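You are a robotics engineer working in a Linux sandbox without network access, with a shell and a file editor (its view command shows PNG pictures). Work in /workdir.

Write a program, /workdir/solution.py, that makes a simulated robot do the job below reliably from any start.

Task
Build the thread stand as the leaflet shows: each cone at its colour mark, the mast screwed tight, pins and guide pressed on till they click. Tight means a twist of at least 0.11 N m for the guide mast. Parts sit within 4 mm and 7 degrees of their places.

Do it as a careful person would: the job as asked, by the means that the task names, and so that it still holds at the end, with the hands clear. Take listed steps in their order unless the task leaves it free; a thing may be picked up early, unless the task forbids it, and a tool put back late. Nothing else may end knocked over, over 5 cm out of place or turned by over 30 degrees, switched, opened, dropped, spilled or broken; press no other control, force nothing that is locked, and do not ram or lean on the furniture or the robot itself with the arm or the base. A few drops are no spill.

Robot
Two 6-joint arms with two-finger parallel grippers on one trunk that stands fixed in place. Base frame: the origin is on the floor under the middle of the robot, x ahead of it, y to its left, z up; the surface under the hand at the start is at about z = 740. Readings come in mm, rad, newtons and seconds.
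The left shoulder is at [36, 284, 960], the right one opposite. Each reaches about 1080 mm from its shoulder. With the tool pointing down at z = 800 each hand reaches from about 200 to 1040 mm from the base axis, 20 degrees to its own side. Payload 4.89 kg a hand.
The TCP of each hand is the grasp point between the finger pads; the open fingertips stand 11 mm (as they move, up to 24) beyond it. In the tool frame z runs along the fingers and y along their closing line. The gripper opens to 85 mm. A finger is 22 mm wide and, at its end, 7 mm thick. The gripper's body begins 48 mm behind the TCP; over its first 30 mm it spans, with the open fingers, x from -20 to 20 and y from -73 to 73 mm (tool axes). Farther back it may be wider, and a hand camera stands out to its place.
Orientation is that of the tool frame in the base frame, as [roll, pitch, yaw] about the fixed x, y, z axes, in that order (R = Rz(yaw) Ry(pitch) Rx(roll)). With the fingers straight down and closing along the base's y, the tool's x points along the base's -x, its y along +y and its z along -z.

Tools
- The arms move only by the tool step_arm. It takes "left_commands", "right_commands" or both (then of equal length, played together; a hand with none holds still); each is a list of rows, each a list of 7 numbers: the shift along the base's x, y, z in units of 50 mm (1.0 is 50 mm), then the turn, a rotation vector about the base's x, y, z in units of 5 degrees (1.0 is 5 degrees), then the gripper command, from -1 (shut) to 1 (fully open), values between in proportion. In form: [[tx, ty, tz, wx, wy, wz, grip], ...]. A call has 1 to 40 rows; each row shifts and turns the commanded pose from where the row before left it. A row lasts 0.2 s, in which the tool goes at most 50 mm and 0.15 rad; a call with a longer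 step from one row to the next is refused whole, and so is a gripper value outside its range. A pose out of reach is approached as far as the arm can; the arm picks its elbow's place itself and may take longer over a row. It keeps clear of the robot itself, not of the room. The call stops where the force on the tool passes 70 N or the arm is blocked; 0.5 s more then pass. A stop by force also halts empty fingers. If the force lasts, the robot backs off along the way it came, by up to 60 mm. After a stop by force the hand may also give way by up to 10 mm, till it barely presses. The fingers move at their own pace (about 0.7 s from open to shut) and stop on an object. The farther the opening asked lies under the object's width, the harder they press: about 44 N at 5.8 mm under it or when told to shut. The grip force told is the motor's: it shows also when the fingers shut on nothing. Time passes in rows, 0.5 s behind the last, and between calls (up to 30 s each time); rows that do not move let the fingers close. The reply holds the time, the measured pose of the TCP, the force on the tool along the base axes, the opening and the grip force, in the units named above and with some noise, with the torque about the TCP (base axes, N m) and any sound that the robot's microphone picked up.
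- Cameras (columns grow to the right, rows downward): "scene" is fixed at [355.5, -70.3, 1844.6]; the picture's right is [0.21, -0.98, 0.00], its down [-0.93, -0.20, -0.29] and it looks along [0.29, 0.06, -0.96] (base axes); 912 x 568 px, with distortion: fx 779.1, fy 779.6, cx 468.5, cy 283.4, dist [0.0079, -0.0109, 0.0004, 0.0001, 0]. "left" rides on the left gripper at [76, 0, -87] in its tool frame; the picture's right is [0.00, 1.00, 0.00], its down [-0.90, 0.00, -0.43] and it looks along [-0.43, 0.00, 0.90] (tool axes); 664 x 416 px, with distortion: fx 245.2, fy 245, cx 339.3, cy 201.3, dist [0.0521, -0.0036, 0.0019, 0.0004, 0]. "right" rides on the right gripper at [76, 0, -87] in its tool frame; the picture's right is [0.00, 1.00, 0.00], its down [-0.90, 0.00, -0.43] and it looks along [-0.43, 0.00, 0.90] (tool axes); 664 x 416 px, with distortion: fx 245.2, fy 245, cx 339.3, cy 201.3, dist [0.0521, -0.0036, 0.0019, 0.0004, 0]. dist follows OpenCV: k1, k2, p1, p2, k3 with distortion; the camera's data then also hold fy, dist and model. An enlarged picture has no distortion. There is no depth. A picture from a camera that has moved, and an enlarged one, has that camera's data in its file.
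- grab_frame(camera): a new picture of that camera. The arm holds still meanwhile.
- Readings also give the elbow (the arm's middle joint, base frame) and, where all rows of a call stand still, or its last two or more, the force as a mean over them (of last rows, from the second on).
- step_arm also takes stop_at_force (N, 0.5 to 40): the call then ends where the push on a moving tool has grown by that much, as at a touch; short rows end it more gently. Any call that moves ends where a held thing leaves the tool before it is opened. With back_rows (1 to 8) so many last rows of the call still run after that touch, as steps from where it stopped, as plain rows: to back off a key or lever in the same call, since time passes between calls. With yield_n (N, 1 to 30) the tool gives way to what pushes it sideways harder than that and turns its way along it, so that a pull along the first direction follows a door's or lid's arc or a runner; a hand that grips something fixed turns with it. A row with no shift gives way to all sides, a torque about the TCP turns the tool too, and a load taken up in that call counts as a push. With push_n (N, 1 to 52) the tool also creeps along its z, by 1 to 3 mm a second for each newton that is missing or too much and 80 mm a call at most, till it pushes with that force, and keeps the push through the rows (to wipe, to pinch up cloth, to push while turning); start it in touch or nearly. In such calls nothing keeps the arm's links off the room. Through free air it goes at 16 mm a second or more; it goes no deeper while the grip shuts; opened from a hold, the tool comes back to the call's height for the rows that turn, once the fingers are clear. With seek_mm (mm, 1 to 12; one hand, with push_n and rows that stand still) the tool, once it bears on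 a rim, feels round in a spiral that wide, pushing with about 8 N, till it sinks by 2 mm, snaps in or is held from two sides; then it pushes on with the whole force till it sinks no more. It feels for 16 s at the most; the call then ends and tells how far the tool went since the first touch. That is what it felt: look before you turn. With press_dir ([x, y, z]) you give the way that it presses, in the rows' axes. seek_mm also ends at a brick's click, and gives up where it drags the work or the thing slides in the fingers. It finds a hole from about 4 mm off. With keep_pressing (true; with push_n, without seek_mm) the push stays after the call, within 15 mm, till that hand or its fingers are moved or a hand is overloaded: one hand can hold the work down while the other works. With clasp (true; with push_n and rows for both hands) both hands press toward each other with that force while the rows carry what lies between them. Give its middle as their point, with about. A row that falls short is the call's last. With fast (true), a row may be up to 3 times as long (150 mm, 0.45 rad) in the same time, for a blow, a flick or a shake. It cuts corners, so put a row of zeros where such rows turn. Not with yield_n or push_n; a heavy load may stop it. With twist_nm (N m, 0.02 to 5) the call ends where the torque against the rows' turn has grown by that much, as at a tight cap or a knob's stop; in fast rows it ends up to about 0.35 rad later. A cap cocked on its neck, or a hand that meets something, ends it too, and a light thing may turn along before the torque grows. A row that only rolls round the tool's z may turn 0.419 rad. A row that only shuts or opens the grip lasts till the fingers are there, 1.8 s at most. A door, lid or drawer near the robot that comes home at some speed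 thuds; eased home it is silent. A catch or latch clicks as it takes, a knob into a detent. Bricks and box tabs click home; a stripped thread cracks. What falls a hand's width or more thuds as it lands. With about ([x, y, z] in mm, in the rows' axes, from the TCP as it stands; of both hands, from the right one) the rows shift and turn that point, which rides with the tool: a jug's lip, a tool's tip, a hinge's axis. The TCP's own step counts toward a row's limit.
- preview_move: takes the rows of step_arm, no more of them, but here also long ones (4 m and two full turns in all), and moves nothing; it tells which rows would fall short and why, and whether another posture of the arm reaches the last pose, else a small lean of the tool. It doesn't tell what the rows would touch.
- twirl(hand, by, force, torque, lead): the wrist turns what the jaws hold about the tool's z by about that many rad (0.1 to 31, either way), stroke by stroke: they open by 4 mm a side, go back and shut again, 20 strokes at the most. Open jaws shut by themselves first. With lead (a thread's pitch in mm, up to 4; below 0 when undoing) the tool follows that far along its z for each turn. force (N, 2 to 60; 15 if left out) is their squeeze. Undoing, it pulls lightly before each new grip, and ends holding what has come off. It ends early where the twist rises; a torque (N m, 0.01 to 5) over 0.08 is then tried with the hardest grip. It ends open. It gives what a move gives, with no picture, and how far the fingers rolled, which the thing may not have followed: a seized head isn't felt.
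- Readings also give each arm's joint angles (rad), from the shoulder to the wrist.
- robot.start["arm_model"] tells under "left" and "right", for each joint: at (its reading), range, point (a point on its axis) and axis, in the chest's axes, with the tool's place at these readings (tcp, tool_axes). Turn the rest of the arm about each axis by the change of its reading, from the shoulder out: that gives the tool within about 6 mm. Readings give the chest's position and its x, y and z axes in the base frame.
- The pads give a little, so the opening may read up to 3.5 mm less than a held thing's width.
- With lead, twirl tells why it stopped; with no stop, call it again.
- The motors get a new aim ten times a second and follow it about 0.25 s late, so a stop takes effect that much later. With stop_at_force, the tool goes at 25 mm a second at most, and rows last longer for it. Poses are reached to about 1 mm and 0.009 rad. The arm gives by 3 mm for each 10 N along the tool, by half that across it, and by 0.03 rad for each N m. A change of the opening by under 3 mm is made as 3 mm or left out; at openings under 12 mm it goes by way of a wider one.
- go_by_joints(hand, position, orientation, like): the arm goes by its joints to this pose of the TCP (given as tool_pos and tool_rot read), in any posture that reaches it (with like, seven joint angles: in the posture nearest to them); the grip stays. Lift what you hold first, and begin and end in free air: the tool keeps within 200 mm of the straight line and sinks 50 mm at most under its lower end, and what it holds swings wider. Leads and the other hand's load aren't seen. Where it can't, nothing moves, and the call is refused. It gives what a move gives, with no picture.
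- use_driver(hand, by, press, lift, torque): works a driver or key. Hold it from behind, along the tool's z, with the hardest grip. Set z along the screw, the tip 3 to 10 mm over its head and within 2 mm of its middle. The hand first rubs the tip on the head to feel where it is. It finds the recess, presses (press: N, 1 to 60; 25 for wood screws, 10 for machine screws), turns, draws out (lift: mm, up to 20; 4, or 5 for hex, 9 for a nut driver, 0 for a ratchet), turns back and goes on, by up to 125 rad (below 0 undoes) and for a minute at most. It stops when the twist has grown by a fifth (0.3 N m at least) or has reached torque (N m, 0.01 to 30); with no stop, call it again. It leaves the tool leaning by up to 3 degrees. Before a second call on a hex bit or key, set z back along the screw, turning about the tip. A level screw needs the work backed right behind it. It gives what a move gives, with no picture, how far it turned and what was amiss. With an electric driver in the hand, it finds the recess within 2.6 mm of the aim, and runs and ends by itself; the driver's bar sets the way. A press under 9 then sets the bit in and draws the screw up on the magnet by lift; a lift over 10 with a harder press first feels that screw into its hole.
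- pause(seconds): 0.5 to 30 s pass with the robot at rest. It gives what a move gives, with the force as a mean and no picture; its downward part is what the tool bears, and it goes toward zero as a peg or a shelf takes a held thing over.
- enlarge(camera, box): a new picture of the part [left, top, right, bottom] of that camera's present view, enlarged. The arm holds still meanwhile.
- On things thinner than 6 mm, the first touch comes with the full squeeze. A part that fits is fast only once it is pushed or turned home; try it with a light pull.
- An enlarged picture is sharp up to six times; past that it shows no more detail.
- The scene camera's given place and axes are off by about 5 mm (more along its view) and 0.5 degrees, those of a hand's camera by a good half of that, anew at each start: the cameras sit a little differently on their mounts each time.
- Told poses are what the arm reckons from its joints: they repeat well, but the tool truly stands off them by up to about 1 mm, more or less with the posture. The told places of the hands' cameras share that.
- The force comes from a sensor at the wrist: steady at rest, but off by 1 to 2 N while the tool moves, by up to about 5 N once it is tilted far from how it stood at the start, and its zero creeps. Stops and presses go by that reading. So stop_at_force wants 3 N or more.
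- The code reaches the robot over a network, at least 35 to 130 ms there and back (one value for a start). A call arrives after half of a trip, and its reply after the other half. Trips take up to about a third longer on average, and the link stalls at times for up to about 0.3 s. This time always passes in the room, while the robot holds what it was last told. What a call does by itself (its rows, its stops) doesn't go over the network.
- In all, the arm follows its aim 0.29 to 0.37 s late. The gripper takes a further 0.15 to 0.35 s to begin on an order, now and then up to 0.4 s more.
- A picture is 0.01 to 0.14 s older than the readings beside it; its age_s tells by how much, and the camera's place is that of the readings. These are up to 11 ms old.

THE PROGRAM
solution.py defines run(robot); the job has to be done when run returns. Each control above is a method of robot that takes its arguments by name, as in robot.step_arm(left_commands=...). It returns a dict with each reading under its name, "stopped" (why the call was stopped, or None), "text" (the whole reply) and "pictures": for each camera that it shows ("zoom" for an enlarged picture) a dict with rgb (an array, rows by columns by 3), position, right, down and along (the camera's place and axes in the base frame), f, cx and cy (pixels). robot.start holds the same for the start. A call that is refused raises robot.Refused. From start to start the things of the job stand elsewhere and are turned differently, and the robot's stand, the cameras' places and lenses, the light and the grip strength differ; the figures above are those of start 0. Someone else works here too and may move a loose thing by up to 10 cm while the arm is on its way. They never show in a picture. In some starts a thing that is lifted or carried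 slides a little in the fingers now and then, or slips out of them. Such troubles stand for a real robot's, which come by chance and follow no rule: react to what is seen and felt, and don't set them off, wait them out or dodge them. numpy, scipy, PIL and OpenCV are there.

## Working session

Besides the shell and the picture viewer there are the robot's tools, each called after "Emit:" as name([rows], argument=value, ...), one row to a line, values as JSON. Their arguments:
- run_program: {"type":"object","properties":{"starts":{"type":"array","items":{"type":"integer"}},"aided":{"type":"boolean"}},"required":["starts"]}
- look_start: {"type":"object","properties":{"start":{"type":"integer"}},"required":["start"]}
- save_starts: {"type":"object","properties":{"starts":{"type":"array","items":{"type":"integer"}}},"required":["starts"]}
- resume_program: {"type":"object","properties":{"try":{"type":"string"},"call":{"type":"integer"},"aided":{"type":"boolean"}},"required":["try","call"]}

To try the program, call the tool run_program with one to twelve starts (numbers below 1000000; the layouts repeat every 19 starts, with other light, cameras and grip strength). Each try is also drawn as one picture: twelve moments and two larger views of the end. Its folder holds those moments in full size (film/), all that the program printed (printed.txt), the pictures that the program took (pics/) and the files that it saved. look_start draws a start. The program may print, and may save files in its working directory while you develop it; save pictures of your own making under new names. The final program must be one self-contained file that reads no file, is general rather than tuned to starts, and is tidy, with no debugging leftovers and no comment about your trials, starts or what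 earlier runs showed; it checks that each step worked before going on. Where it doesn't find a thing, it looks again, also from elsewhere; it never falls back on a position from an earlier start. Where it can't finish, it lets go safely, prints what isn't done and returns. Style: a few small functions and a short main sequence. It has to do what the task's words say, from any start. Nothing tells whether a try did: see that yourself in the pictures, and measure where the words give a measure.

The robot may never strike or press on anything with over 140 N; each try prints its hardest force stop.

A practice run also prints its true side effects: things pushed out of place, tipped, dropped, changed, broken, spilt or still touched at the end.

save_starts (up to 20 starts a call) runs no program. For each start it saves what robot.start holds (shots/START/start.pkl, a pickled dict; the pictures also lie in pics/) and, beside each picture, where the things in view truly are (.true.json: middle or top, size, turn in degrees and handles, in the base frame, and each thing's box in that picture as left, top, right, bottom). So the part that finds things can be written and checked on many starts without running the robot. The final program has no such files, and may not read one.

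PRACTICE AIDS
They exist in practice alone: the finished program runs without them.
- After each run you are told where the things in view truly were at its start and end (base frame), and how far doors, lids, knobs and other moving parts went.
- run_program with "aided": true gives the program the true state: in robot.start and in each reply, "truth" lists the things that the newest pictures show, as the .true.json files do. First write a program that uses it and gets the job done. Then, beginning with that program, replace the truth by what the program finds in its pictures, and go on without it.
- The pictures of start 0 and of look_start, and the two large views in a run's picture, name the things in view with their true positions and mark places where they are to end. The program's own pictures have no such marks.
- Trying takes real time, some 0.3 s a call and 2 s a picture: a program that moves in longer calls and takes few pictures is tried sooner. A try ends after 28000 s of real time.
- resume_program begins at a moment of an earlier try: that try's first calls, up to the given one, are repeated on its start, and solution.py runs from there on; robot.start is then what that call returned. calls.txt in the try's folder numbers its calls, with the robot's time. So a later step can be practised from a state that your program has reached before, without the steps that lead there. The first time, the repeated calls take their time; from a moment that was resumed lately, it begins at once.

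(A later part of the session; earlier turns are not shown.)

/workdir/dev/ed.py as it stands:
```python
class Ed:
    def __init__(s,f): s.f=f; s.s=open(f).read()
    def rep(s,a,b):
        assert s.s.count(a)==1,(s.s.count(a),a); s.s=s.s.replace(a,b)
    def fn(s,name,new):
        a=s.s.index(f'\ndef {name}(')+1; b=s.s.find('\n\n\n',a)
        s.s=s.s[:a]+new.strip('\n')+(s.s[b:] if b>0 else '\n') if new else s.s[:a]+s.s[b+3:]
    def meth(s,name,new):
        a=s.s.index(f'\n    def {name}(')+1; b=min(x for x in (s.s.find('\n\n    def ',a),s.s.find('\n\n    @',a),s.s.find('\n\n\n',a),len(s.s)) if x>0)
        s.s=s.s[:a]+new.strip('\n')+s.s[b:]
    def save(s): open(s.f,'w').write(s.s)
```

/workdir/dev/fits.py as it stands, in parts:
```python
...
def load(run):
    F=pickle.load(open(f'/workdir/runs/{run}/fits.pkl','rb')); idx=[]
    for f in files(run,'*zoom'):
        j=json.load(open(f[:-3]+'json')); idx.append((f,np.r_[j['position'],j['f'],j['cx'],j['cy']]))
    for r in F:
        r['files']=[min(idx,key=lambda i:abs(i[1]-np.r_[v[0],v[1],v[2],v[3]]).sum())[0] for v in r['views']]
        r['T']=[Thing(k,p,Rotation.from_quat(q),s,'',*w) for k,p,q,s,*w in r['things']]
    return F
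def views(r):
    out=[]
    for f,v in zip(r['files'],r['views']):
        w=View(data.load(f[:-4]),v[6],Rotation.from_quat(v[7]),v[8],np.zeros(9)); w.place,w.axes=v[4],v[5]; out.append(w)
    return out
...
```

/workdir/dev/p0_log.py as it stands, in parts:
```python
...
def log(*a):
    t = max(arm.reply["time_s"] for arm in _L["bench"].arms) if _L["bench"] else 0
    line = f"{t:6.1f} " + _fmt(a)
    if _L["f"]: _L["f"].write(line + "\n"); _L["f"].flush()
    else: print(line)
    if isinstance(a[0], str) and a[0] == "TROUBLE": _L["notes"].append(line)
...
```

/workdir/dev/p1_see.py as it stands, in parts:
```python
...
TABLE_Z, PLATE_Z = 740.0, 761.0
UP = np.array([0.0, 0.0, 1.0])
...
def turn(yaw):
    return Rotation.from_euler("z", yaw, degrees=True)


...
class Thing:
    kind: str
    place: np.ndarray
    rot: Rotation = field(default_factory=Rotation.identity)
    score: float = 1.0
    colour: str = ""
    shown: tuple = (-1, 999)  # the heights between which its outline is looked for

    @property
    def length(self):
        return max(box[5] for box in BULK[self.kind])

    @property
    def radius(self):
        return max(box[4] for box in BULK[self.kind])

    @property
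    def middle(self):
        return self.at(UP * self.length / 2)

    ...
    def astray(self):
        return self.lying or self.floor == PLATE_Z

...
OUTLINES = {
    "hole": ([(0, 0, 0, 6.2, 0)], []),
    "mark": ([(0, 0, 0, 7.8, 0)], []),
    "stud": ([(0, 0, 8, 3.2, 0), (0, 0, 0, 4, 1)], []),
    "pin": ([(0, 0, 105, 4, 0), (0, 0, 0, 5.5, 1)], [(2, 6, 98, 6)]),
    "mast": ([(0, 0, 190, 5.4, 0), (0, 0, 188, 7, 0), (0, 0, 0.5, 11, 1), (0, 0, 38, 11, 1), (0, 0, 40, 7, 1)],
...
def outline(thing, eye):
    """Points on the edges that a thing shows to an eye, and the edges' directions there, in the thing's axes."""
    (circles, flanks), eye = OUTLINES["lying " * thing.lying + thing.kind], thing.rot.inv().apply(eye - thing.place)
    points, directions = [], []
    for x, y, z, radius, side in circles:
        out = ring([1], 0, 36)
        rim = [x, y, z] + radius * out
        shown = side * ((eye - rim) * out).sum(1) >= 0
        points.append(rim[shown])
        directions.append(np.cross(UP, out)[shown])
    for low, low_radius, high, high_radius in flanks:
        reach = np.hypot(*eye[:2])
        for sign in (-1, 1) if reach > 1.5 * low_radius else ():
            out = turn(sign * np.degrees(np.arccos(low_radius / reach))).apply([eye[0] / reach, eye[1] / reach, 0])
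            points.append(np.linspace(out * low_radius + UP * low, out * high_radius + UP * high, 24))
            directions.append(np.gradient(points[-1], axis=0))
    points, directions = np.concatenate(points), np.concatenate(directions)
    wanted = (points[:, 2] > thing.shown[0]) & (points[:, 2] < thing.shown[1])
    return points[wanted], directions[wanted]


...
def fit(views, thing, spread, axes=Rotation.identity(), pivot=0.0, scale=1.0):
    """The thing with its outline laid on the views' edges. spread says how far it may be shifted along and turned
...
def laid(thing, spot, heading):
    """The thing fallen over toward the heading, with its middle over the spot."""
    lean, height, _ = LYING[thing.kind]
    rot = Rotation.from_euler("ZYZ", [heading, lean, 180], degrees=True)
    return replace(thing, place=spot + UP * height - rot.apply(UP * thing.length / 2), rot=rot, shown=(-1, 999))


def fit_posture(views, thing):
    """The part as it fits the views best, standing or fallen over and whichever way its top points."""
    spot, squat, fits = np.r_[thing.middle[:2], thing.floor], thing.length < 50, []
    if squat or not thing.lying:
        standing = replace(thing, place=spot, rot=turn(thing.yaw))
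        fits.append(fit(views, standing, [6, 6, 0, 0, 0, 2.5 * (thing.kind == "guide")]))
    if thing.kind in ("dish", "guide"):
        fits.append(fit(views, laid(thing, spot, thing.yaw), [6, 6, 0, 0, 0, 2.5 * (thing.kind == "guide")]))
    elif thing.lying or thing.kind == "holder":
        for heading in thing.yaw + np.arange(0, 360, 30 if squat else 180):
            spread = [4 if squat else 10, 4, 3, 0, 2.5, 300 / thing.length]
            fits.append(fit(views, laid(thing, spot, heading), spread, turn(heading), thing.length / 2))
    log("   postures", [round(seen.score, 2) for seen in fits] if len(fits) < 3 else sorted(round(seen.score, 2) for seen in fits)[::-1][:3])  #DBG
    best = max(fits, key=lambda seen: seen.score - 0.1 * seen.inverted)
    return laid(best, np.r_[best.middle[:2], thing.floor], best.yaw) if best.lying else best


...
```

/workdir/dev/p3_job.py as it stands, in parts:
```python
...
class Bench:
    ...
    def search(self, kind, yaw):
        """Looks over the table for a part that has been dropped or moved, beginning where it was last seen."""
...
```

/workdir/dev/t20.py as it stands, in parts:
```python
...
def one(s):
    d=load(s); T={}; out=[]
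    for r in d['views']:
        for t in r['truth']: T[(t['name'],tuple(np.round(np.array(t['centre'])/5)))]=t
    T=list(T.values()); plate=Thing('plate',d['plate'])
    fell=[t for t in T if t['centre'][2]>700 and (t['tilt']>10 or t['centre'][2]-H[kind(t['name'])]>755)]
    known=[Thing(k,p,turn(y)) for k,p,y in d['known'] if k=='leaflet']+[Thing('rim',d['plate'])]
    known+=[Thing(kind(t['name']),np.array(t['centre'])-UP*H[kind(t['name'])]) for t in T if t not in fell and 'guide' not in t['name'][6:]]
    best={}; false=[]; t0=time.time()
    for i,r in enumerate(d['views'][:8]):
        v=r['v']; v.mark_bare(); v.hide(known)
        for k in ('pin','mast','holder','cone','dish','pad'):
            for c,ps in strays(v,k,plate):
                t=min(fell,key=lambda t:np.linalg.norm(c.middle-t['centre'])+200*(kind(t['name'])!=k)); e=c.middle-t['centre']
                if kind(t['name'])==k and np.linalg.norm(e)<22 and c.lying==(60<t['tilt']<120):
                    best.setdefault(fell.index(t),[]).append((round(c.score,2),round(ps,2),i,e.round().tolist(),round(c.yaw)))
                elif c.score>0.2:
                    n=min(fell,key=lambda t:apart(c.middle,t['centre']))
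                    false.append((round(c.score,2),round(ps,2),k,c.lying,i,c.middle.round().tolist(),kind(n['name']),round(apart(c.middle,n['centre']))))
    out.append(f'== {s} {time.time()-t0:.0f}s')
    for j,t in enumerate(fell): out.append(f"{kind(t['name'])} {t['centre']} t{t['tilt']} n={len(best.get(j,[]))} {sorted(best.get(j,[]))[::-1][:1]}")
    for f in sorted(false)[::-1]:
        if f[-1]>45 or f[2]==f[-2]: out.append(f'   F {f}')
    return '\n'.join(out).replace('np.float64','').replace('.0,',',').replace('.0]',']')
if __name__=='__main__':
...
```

Emit:
run_program(starts=[304,313,309])

```text
start 304: the program ran to its end; ended at 501 s after 347 calls; force stops 0; side effects: none; picture: runs/023_start304/film.png
truly, at the start (base frame, mm): spool dish middle [577.0, 142.0, 745.0], turned -148.0 degrees; felt pad middle [806.0, -92.0, 744.0], turned 76.0 degrees; cone holder middle [634.0, -333.0, 760.0], turned -92.0 degrees; yellow thread cone middle [729.0, -286.0, 795.0], turned -30.0 degrees; spool dish middle [519.0, 31.0, 745.0], turned -31.0 degrees; felt pad middle [560.0, 271.0, 744.0], turned -52.0 degrees; cone holder middle [776.0, -545.0, 760.0], turned -90.0 degrees; red thread cone middle [743.0, -381.0, 795.0], turned -16.0 degrees; spool dish middle [856.0, 284.0, 745.0], turned -34.0 degrees; felt pad middle [729.0, 307.0, 744.0], turned -164.0 degrees; cone holder middle [881.0, -426.0, 760.0], turned 4.0 degrees; blue thread cone middle [822.0, -240.0, 795.0], turned 87.0 degrees; spool pin middle [810.0, 182.0, 798.0], turned -89.0 degrees; spool pin middle [811.0, 134.0, 798.0], turned -89.0 degrees; spool pin middle [812.0, 86.0, 798.0], turned -89.0 degrees; guide mast middle [813.0, 32.0, 841.0], turned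 -89.0 degrees
truly, at the end (base frame, mm): spool dish middle [577.0, 142.0, 745.0], turned -148.0 degrees; felt pad middle [808.0, -57.0, 744.0], turned 67.0 degrees; cone holder middle [634.0, -333.0, 760.0], turned -92.0 degrees; yellow thread cone middle [729.0, -286.0, 795.0], turned -30.0 degrees; spool dish middle [519.0, 31.0, 745.0], turned -31.0 degrees; felt pad middle [560.0, 271.0, 744.0], turned -52.0 degrees; cone holder middle [776.0, -545.0, 760.0], turned -90.0 degrees; red thread cone middle [743.0, -381.0, 795.0], turned -16.0 degrees; spool dish middle [856.0, 284.0, 745.0], turned -34.0 degrees; felt pad middle [729.0, 307.0, 744.0], turned -164.0 degrees; cone holder middle [881.0, -426.0, 760.0], turned 4.0 degrees; blue thread cone middle [822.0, -240.0, 795.0], turned 87.0 degrees; spool pin middle [810.0, 207.0, 798.0], turned -89.0 degrees; spool pin middle [811.0, 159.0, 798.0], turned -89.0 degrees; spool pin middle [812.0, 111.0, 798.0], turned -89.0 degrees; guide mast middle [813.0, 57.0, 841.0], turned -89.0 degrees

start 313: the program ran to its end; ended at 516 s after 348 calls; force stops 0; side effects: none; picture: runs/023_start313/film.png
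truly, at the start (base frame, mm): spool dish middle [868.0, -30.0, 745.0], turned 167.0 degrees; felt pad middle [623.0, 63.0, 744.0], turned 22.0 degrees; cone holder middle [742.0, -344.0, 760.0], turned -55.0 degrees; yellow thread cone middle [858.0, -391.0, 795.0], turned -117.0 degrees; spool dish middle [758.0, 309.0, 745.0], turned -93.0 degrees; felt pad middle [574.0, -49.0, 744.0], turned 121.0 degrees; cone holder middle [570.0, -168.0, 760.0], turned -6.0 degrees; red thread cone middle [941.0, -519.0, 795.0], turned 67.0 degrees; spool dish middle [601.0, 161.0, 745.0], turned -178.0 degrees; felt pad middle [642.0, 366.0, 744.0], turned 70.0 degrees; cone holder middle [821.0, -473.0, 760.0], turned -104.0 degrees; blue thread cone middle [855.0, -272.0, 795.0], turned 83.0 degrees; spool pin middle [823.0, 235.0, 798.0], turned -91.0 degrees; spool pin middle [822.0, 187.0, 798.0], turned -91.0 degrees; spool pin middle [821.0, 139.0, 798.0], turned -91.0 degrees; guide mast middle [820.0, 85.0, 841.0], turned -91.0 degrees
truly, at the end (base frame, mm): spool dish middle [868.0, -30.0, 745.0], turned 167.0 degrees; felt pad middle [623.0, 63.0, 744.0], turned 22.0 degrees; cone holder middle [742.0, -344.0, 760.0], turned -55.0 degrees; yellow thread cone middle [858.0, -391.0, 795.0], turned -117.0 degrees; spool dish middle [758.0, 309.0, 745.0], turned -93.0 degrees; felt pad middle [579.0, -32.0, 744.0], turned 113.0 degrees; cone holder middle [570.0, -168.0, 760.0], turned -6.0 degrees; red thread cone middle [941.0, -519.0, 795.0], turned 67.0 degrees; spool dish middle [601.0, 161.0, 745.0], turned -178.0 degrees; felt pad middle [642.0, 366.0, 744.0], turned 70.0 degrees; cone holder middle [821.0, -473.0, 760.0], turned -104.0 degrees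; blue thread cone middle [855.0, -272.0, 795.0], turned 83.0 degrees; spool pin middle [823.0, 235.0, 798.0], turned -91.0 degrees; spool pin middle [822.0, 187.0, 798.0], turned -91.0 degrees; spool pin middle [821.0, 139.0, 798.0], turned -91.0 degrees; guide mast middle [820.0, 85.0, 841.0], turned -91.0 degrees

start 309: the program ran to its end; ended at 488 s after 348 calls; force stops 0; side effects: none; picture: runs/023_start309/film.png
truly, at the start (base frame, mm): spool dish middle [476.0, -100.0, 745.0], turned -35.0 degrees; felt pad middle [431.0, 37.0, 744.0], turned 164.0 degrees; cone holder middle [758.0, -219.0, 760.0], turned -32.0 degrees; yellow thread cone middle [696.0, -300.0, 795.0], turned -5.0 degrees; spool dish middle [454.0, 321.0, 745.0], turned 147.0 degrees; felt pad middle [458.0, 154.0, 744.0], turned 0.0 degrees; cone holder middle [698.0, -381.0, 760.0], turned 134.0 degrees; red thread cone middle [750.0, -501.0, 795.0], turned 30.0 degrees; spool dish middle [658.0, 498.0, 745.0], turned -13.0 degrees; felt pad middle [549.0, 543.0, 744.0], turned -20.0 degrees; cone holder middle [882.0, -375.0, 760.0], turned -33.0 degrees; blue thread cone middle [871.0, -246.0, 795.0], turned 19.0 degrees; spool pin middle [751.0, 351.0, 798.0], turned -100.0 degrees; spool pin middle [743.0, 303.0, 798.0], turned -100.0 degrees; spool pin middle [734.0, 256.0, 798.0], turned -100.0 degrees; guide mast middle [725.0, 203.0, 841.0], turned -100.0 degrees
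truly, at the end (base frame, mm): spool dish middle [476.0, -100.0, 745.0], turned -35.0 degrees; felt pad middle [423.0, 36.0, 744.0], turned 158.0 degrees; cone holder middle [758.0, -219.0, 760.0], turned -32.0 degrees; yellow thread cone middle [696.0, -300.0, 795.0], turned -5.0 degrees; spool dish middle [454.0, 321.0, 745.0], turned 147.0 degrees; felt pad middle [458.0, 154.0, 744.0], turned 0.0 degrees; cone holder middle [698.0, -381.0, 760.0], turned 134.0 degrees; red thread cone middle [750.0, -501.0, 795.0], turned 30.0 degrees; spool dish middle [658.0, 498.0, 745.0], turned -13.0 degrees; felt pad middle [549.0, 543.0, 744.0], turned -20.0 degrees; cone holder middle [882.0, -375.0, 760.0], turned -33.0 degrees; blue thread cone middle [871.0, -246.0, 795.0], turned 19.0 degrees; spool pin middle [751.0, 351.0, 798.0], turned -100.0 degrees; spool pin middle [743.0, 303.0, 798.0], turned -100.0 degrees; spool pin middle [734.0, 256.0, 798.0], turned -100.0 degrees; guide mast middle [725.0, 203.0, 841.0], turned -100.0 degrees
```

```bash
cd /workdir/runs; python3 - <<'E'
import glob,re,collections,numpy as np
R=collections.defaultdict(list)
for d in sorted(glob.glob('023_*')):
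    for l in open(d+'/log.txt'):
        if ' PAD ' in l:
            w=l.split(); o=eval(re.search(r'\[.*\]',l).group(0)); R[w[2]].append((d[9:],o,'LOST' in l))
for k,v in R.items():
    a=np.array([x[1] for x in v]); print(k,len(v),'flags',a[:,:,0].sum(0),'lost',[x[0] for x in v if x[2]],'open',np.percentile(a[:,2,1],[0,50,100]),'force',np.percentile(a[:,2,2],[0,10,50,100]))
    for x in v:
        if np.array(x[1])[:,0].any(): print('    ',x)
E
```

```text
41 18 flags [4. 3. 0.] lost ['304', '309'] open [39.9 42.  42.9] force [0.1  1.64 3.1  5.1 ]
     ('304', [(1, 42.3, 3.4), (0, 42.0, 3.0), (0, 42.0, 3.0)], False)
     ('304', [(1, 42.3, 3.5), (1, 41.7, 0.6), (0, 40.9, 0.1)], True)
     ('309', [(0, 41.2, 18.9), (1, 42.8, 5.9), (0, 42.8, 5.1)], False)
     ('309', [(1, 41.5, 7.3), (1, 40.8, 0.1), (0, 40.8, 0.1)], True)
     ('313', [(1, 43.2, 6.5), (0, 41.1, 3.5), (0, 41.1, 3.9)], False)
36 18 flags [1. 0. 0.] lost [] open [37.5 37.6 39.3] force [ 6.8   7.08  7.5  10.7 ]
     ('304', [(1, 45.9, 0.1), (0, 37.5, 7.4), (0, 37.5, 7.4)], False)
0 18 flags [0. 0. 0.] lost [] open [31.1 31.9 32.7] force [23.9 24.4 30.1 36.1]
41low 18 flags [6. 6. 0.] lost ['309', '309', '313', '313', '313', '313'] open [40.  41.7 42. ] force [0.  0.  2.8 4.7]
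     ('309', [(1, 42.8, 9.0), (1, 41.2, 0.1), (0, 41.2, 0.0)], True)
     ('309', [(1, 42.4, 2.9), (1, 40.8, 0.0), (0, 40.8, 0.0)], True)
     ('313', [(1, 42.3, 3.0), (1, 41.1, 0.0), (0, 41.1, 0.0)], True)
     ('313', [(1, 42.0, 5.1), (1, 41.1, 0.1), (0, 40.8, 0.1)], True)
     ('313', [(1, 42.3, 2.3), (1, 41.1, 0.0), (0, 41.1, 0.1)], True)
     ('313', [(1, 42.3, 7.4), (1, 50.4, 0.1), (0, 41.7, 0.0)], True)
41two 18 flags [3. 0. 0.] lost [] open [39.9  41.85 42.  ] force [2.2  2.68 3.05 5.  ]
     ('309', [(1, 42.0, 4.0), (0, 41.5, 3.1), (0, 41.5, 3.0)], False)
     ('313', [(1, 42.3, 3.8), (0, 42.0, 2.4), (0, 42.0, 2.4)], False)
     ('313', [(1, 42.9, 4.4), (0, 41.1, 3.1), (0, 41.1, 2.8)], False)
```

```bash
cd /workdir/runs && python3 - <<'E'
import glob,re
for d in sorted(glob.glob('019_*'))[2:8]:
    k=''; o=[]
    for l in open(d+'/log.txt'):
        if ' == ' in l: k=l.split("'")[1]; o.append('|') if k=='pad' else 0
        if k=='pad' and ' tap ' in l: v=re.findall(r'\[(.*?)\]',l); o.append(f"t{v[0].split()[2]}({v[1].split()[2]})")
        if k=='pad' and ' slid ' in l: v=re.findall(r'\[(.*?)\]',l); o.append(f"s{v[0].split()[2]}({v[1].split()[2]})")
    print(d[9:],*o)
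E
```

```text
211 | t-5.3(0.1) s-0.1(0.1) | t-3.2(0.8) s-0.4(0.3) | t-3.0(1.4) s-0.4(0.0)
212 | t-3.6(0.7) s1.2(-0.4) | t-3.7(0.0) s53.6(-2.2) s53.1(-1.2) s52.3(-1.3) | t-3.4(0.4) s52.0(-4.3) s51.2(-2.2) s49.6(-2.6)
213 | t-4.8(1.1) s0.0(0.7) | t-3.6(2.1) s0.9(1.0) | t-5.4(0.8) s-0.4(1.1)
214 | t-3.1(0.6) s0.1(0.2) | t-4.1(-0.1) s0.1(0.2) | t-3.1(0.7) s0.3(0.2)
215 | t-4.8(-0.6) s0.3(0.5) | t-3.0(2.1) s-0.2(0.3) | t-1.3(0.8) t-1.3(0.5) t-1.6(0.8) t-1.6(1.2) t-0.7(0.2) t-2.6(-1.0) t-2.6(0.0) t-2.7(0.3) t3.2(-2.0) t0.4(0.3) t-0.0(0.1) t-0.2(-0.2) t-0.2(0.0) t0.1(-0.5) t-0.1(0.1) t0.6(0.0) t-2.0(-1.1) t-2.1(0.0) t-2.4(0.1) t1.5(0.2) t-5.1(0.0) s0.2(0.0)
216 | t2.2(-0.3) | t-4.6(0.1) s-1.2(0.0) | t-4.6(0.6) s-0.2(0.0)
```

```bash
cd /workdir/dev && python3 - <<'E'
from ed import Ed
e=Ed('p1_see.py')
e.rep('''    shown: tuple = (-1, 999)  # the heights between which its outline is looked for
''','''    shown: tuple = (-1, 999)  # the heights between which its outline is looked for
    askew: bool = False  # propped up on something
''')
e.rep("return self.lying or self.floor == PLATE_Z","return self.lying or self.askew or self.floor == PLATE_Z")
e.rep('''    (circles, flanks), eye = OUTLINES["lying " * thing.lying + thing.kind], thing.rot.inv().apply(eye - thing.place)
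    points, directions = [], []
''','''    circles, flanks = OUTLINES.get("lying " * thing.lying + thing.kind, OUTLINES[thing.kind])
    eye, points, directions = thing.rot.inv().apply(eye - thing.place), [], []
''')
e.fn('fit_posture','''
def fit_propped(views, flat):
    """A flat ring as it would lie without whatever props it up, with the score of its best slanting fit."""
    fits = []
    for heading, lean in ((0, 0), (0, 30), (90, 30), (180, 30), (270, 30)):
        rot = Rotation.from_euler("ZY", [heading, lean], degrees=True) * flat.rot
        start = replace(flat, place=flat.middle + UP * (6 + lean / 5) - rot.apply(UP * flat.length / 2), rot=rot)
        fits.append(fit(views, start, [5, 5, 3, 7, 7, 0], pivot=flat.length / 2))
    best = max(fits, key=lambda seen: seen.score)
    return replace(flat, place=flat.place + (best.middle - flat.middle) * [1, 1, 0], score=best.score - 0.1, askew=True)


def fit_posture(views, thing):
    """The part as it fits the views best, standing or fallen over and whichever way its top points."""
    spot, squat, fits = np.r_[thing.middle[:2], thing.floor], thing.length < 50, []
    thing, level = replace(thing, askew=False), [6, 6, 0, 0, 0, 2.5 * (thing.kind == "guide")]
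    if squat or not thing.lying:
        fits.append(fit(views, replace(thing, place=spot, rot=turn(thing.yaw)), level))
    if thing.kind in ("dish", "guide"):
        fits.append(fit(views, laid(thing, spot, thing.yaw), level))
    elif thing.lying or thing.kind == "holder":
        for heading in thing.yaw + np.arange(0, 360, 30 if squat else 180):
            spread = [4 if squat else 10, 4, 3, 0, 2.5, 300 / thing.length]
            fits.append(fit(views, laid(thing, spot, heading), spread, turn(heading), thing.length / 2))
    if thing.kind in ("dish", "pad") and max(seen.score for seen in fits) < 0.62:
        fits += [fit_propped(views, flat) for flat in fits]
    log("   postures", [round(seen.score, 2) for seen in fits] if len(fits) < 5 else sorted(round(seen.score, 2) for seen in fits)[::-1][:3])  #DBG
    best = max(fits, key=lambda seen: seen.score - 0.08 * seen.inverted)
    return laid(best, np.r_[best.middle[:2], thing.floor], best.yaw) if best.lying else best
''')
e.save()
E
cat > t45.py <<'E'
from fits import *
import re
p1_see.log=lambda *a:print('   ',*a[1:],end=' ')
for run,kind,ts in (('022_start307','pad',(613,618,627,669)),('022_start305','pad',(506,508,533)),('022_start310','pad',(577,585,621)),('022_start304','pad',(432,435,441)),('022_start310','dish',(282,285)),('022_start307','dish',(188,228,261,266,284)),('022_start309','dish',(188,224))):
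    F=load(run); L=open(f'/workdir/runs/{run}/log.txt').read().split('\n')
    for t in ts:
        r=[r for r in F if r['T'][1].kind==kind and abs(r['t']-t-.5)<.6][0]; th=r['T'][0]
        tr=[l for l in L if ' truth '+kind in l and abs(float(l[:6])-r['t'])<.06][0]; true=th.middle+np.array(re.search(r'\[(.*?)\]',tr).group(1).split(),float)
        s=fit_posture(views(r),th); print(run[-3:],t,s.askew,s.inverted,round(s.score,2),'err',(s.middle-true)[:2].round(1),'was',(r['T'][1].middle-true)[:2].round(1),tr.split('tilt')[1].split()[0])
E
python3 t45.py | sed 's/np.float64//g'
```

```text
    [0.39, 0.59] 307 613 True False 0.59 err [ 2.2 -0.2] was [2.9 2. ] 41
    [0.21, 0.59] 307 618 True False 0.59 err [ 3.3 -3.5] was [  5.  -14.6] 41
    [0.16, 0.57] 307 627 True False 0.57 err [2.9 5.4] was [ 3.3 20.4] 41
    [0.3, 0.54] 307 669 True False 0.54 err [ 2.2 -0.6] was [ 5.7 -0.1] 41
    [0.52, 0.81] 305 506 True False 0.81 err [-0.9 -2.7] was [-0.8 -7.4] 38
    [0.45, 0.74] 305 508 True False 0.74 err [ 0.6 -3.8] was [ 4.4 -7.4] 38
    [0.33, 0.58] 305 533 True False 0.58 err [-0.4 -0.8] was [-0.7  5.9] 38
    [0.49, 0.66] 310 577 True False 0.66 err [2.3 0.4] was [5.2 3.1] 40
    [0.28, 0.66] 310 585 True False 0.66 err [ 1.5 -2.9] was [  2.2 -11.7] 40
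    [0.51, 0.67] 310 621 True False 0.67 err [2.1 0.3] was [4.9 2.9] 40
    [0.33, 0.6] 304 432 True False 0.6 err [1.8 2.1] was [ 8.6 10.7] 30
    [0.44, 0.67] 304 435 True False 0.67 err [2.4 0.7] was [ 3.7 -3.1] 30
    [0.37, 0.73] 304 441 True False 0.73 err [2.9 0.6] was [ 8.1 -3.2] 30
    [0.69, 0.69] 310 282 False False 0.69 err [ 2.  -3.2] was [ 2.  -3.2] 22
    [0.4, 0.46, 0.57, 0.47] 310 285 True False 0.57 err [ 1.5 -0.5] was [5.7 0.2] 22
    [0.25, 0.38, 0.29, 0.61] 307 188 True True 0.61 err [ 1.4 -1.3] was [ 3.8 -3.8] 170
    [0.46, 0.49, 0.57, 0.51] 307 228 True False 0.57 err [ 1.1 -0.6] was [ 5.5 -4.1] 0
    [0.34, 0.47, 0.41, 0.62] 307 261 True True 0.62 err [ 1.2 -0.4] was [0.7 4. ] 156
    [0.22, 0.27, 0.26, 0.62] 307 266 True True 0.62 err [ 1.6 -2.6] was [ -3.3 -15. ] 156
    [0.23, 0.34, 0.68, 0.71] 307 284 True False 0.68 err [ 0.3 -0.4] was [ 0.2 -1. ] 156
    [0.29, 0.45, 0.47, 0.73] 309 188 True True 0.73 err [0.8 0.1] was [ 1.6 -1.8] 170
    [0.56, 0.6, 0.65, 0.5] 309 224 True False 0.65 err [ 0.9 -0.5] was [ 1.6 -3.5] 13
```

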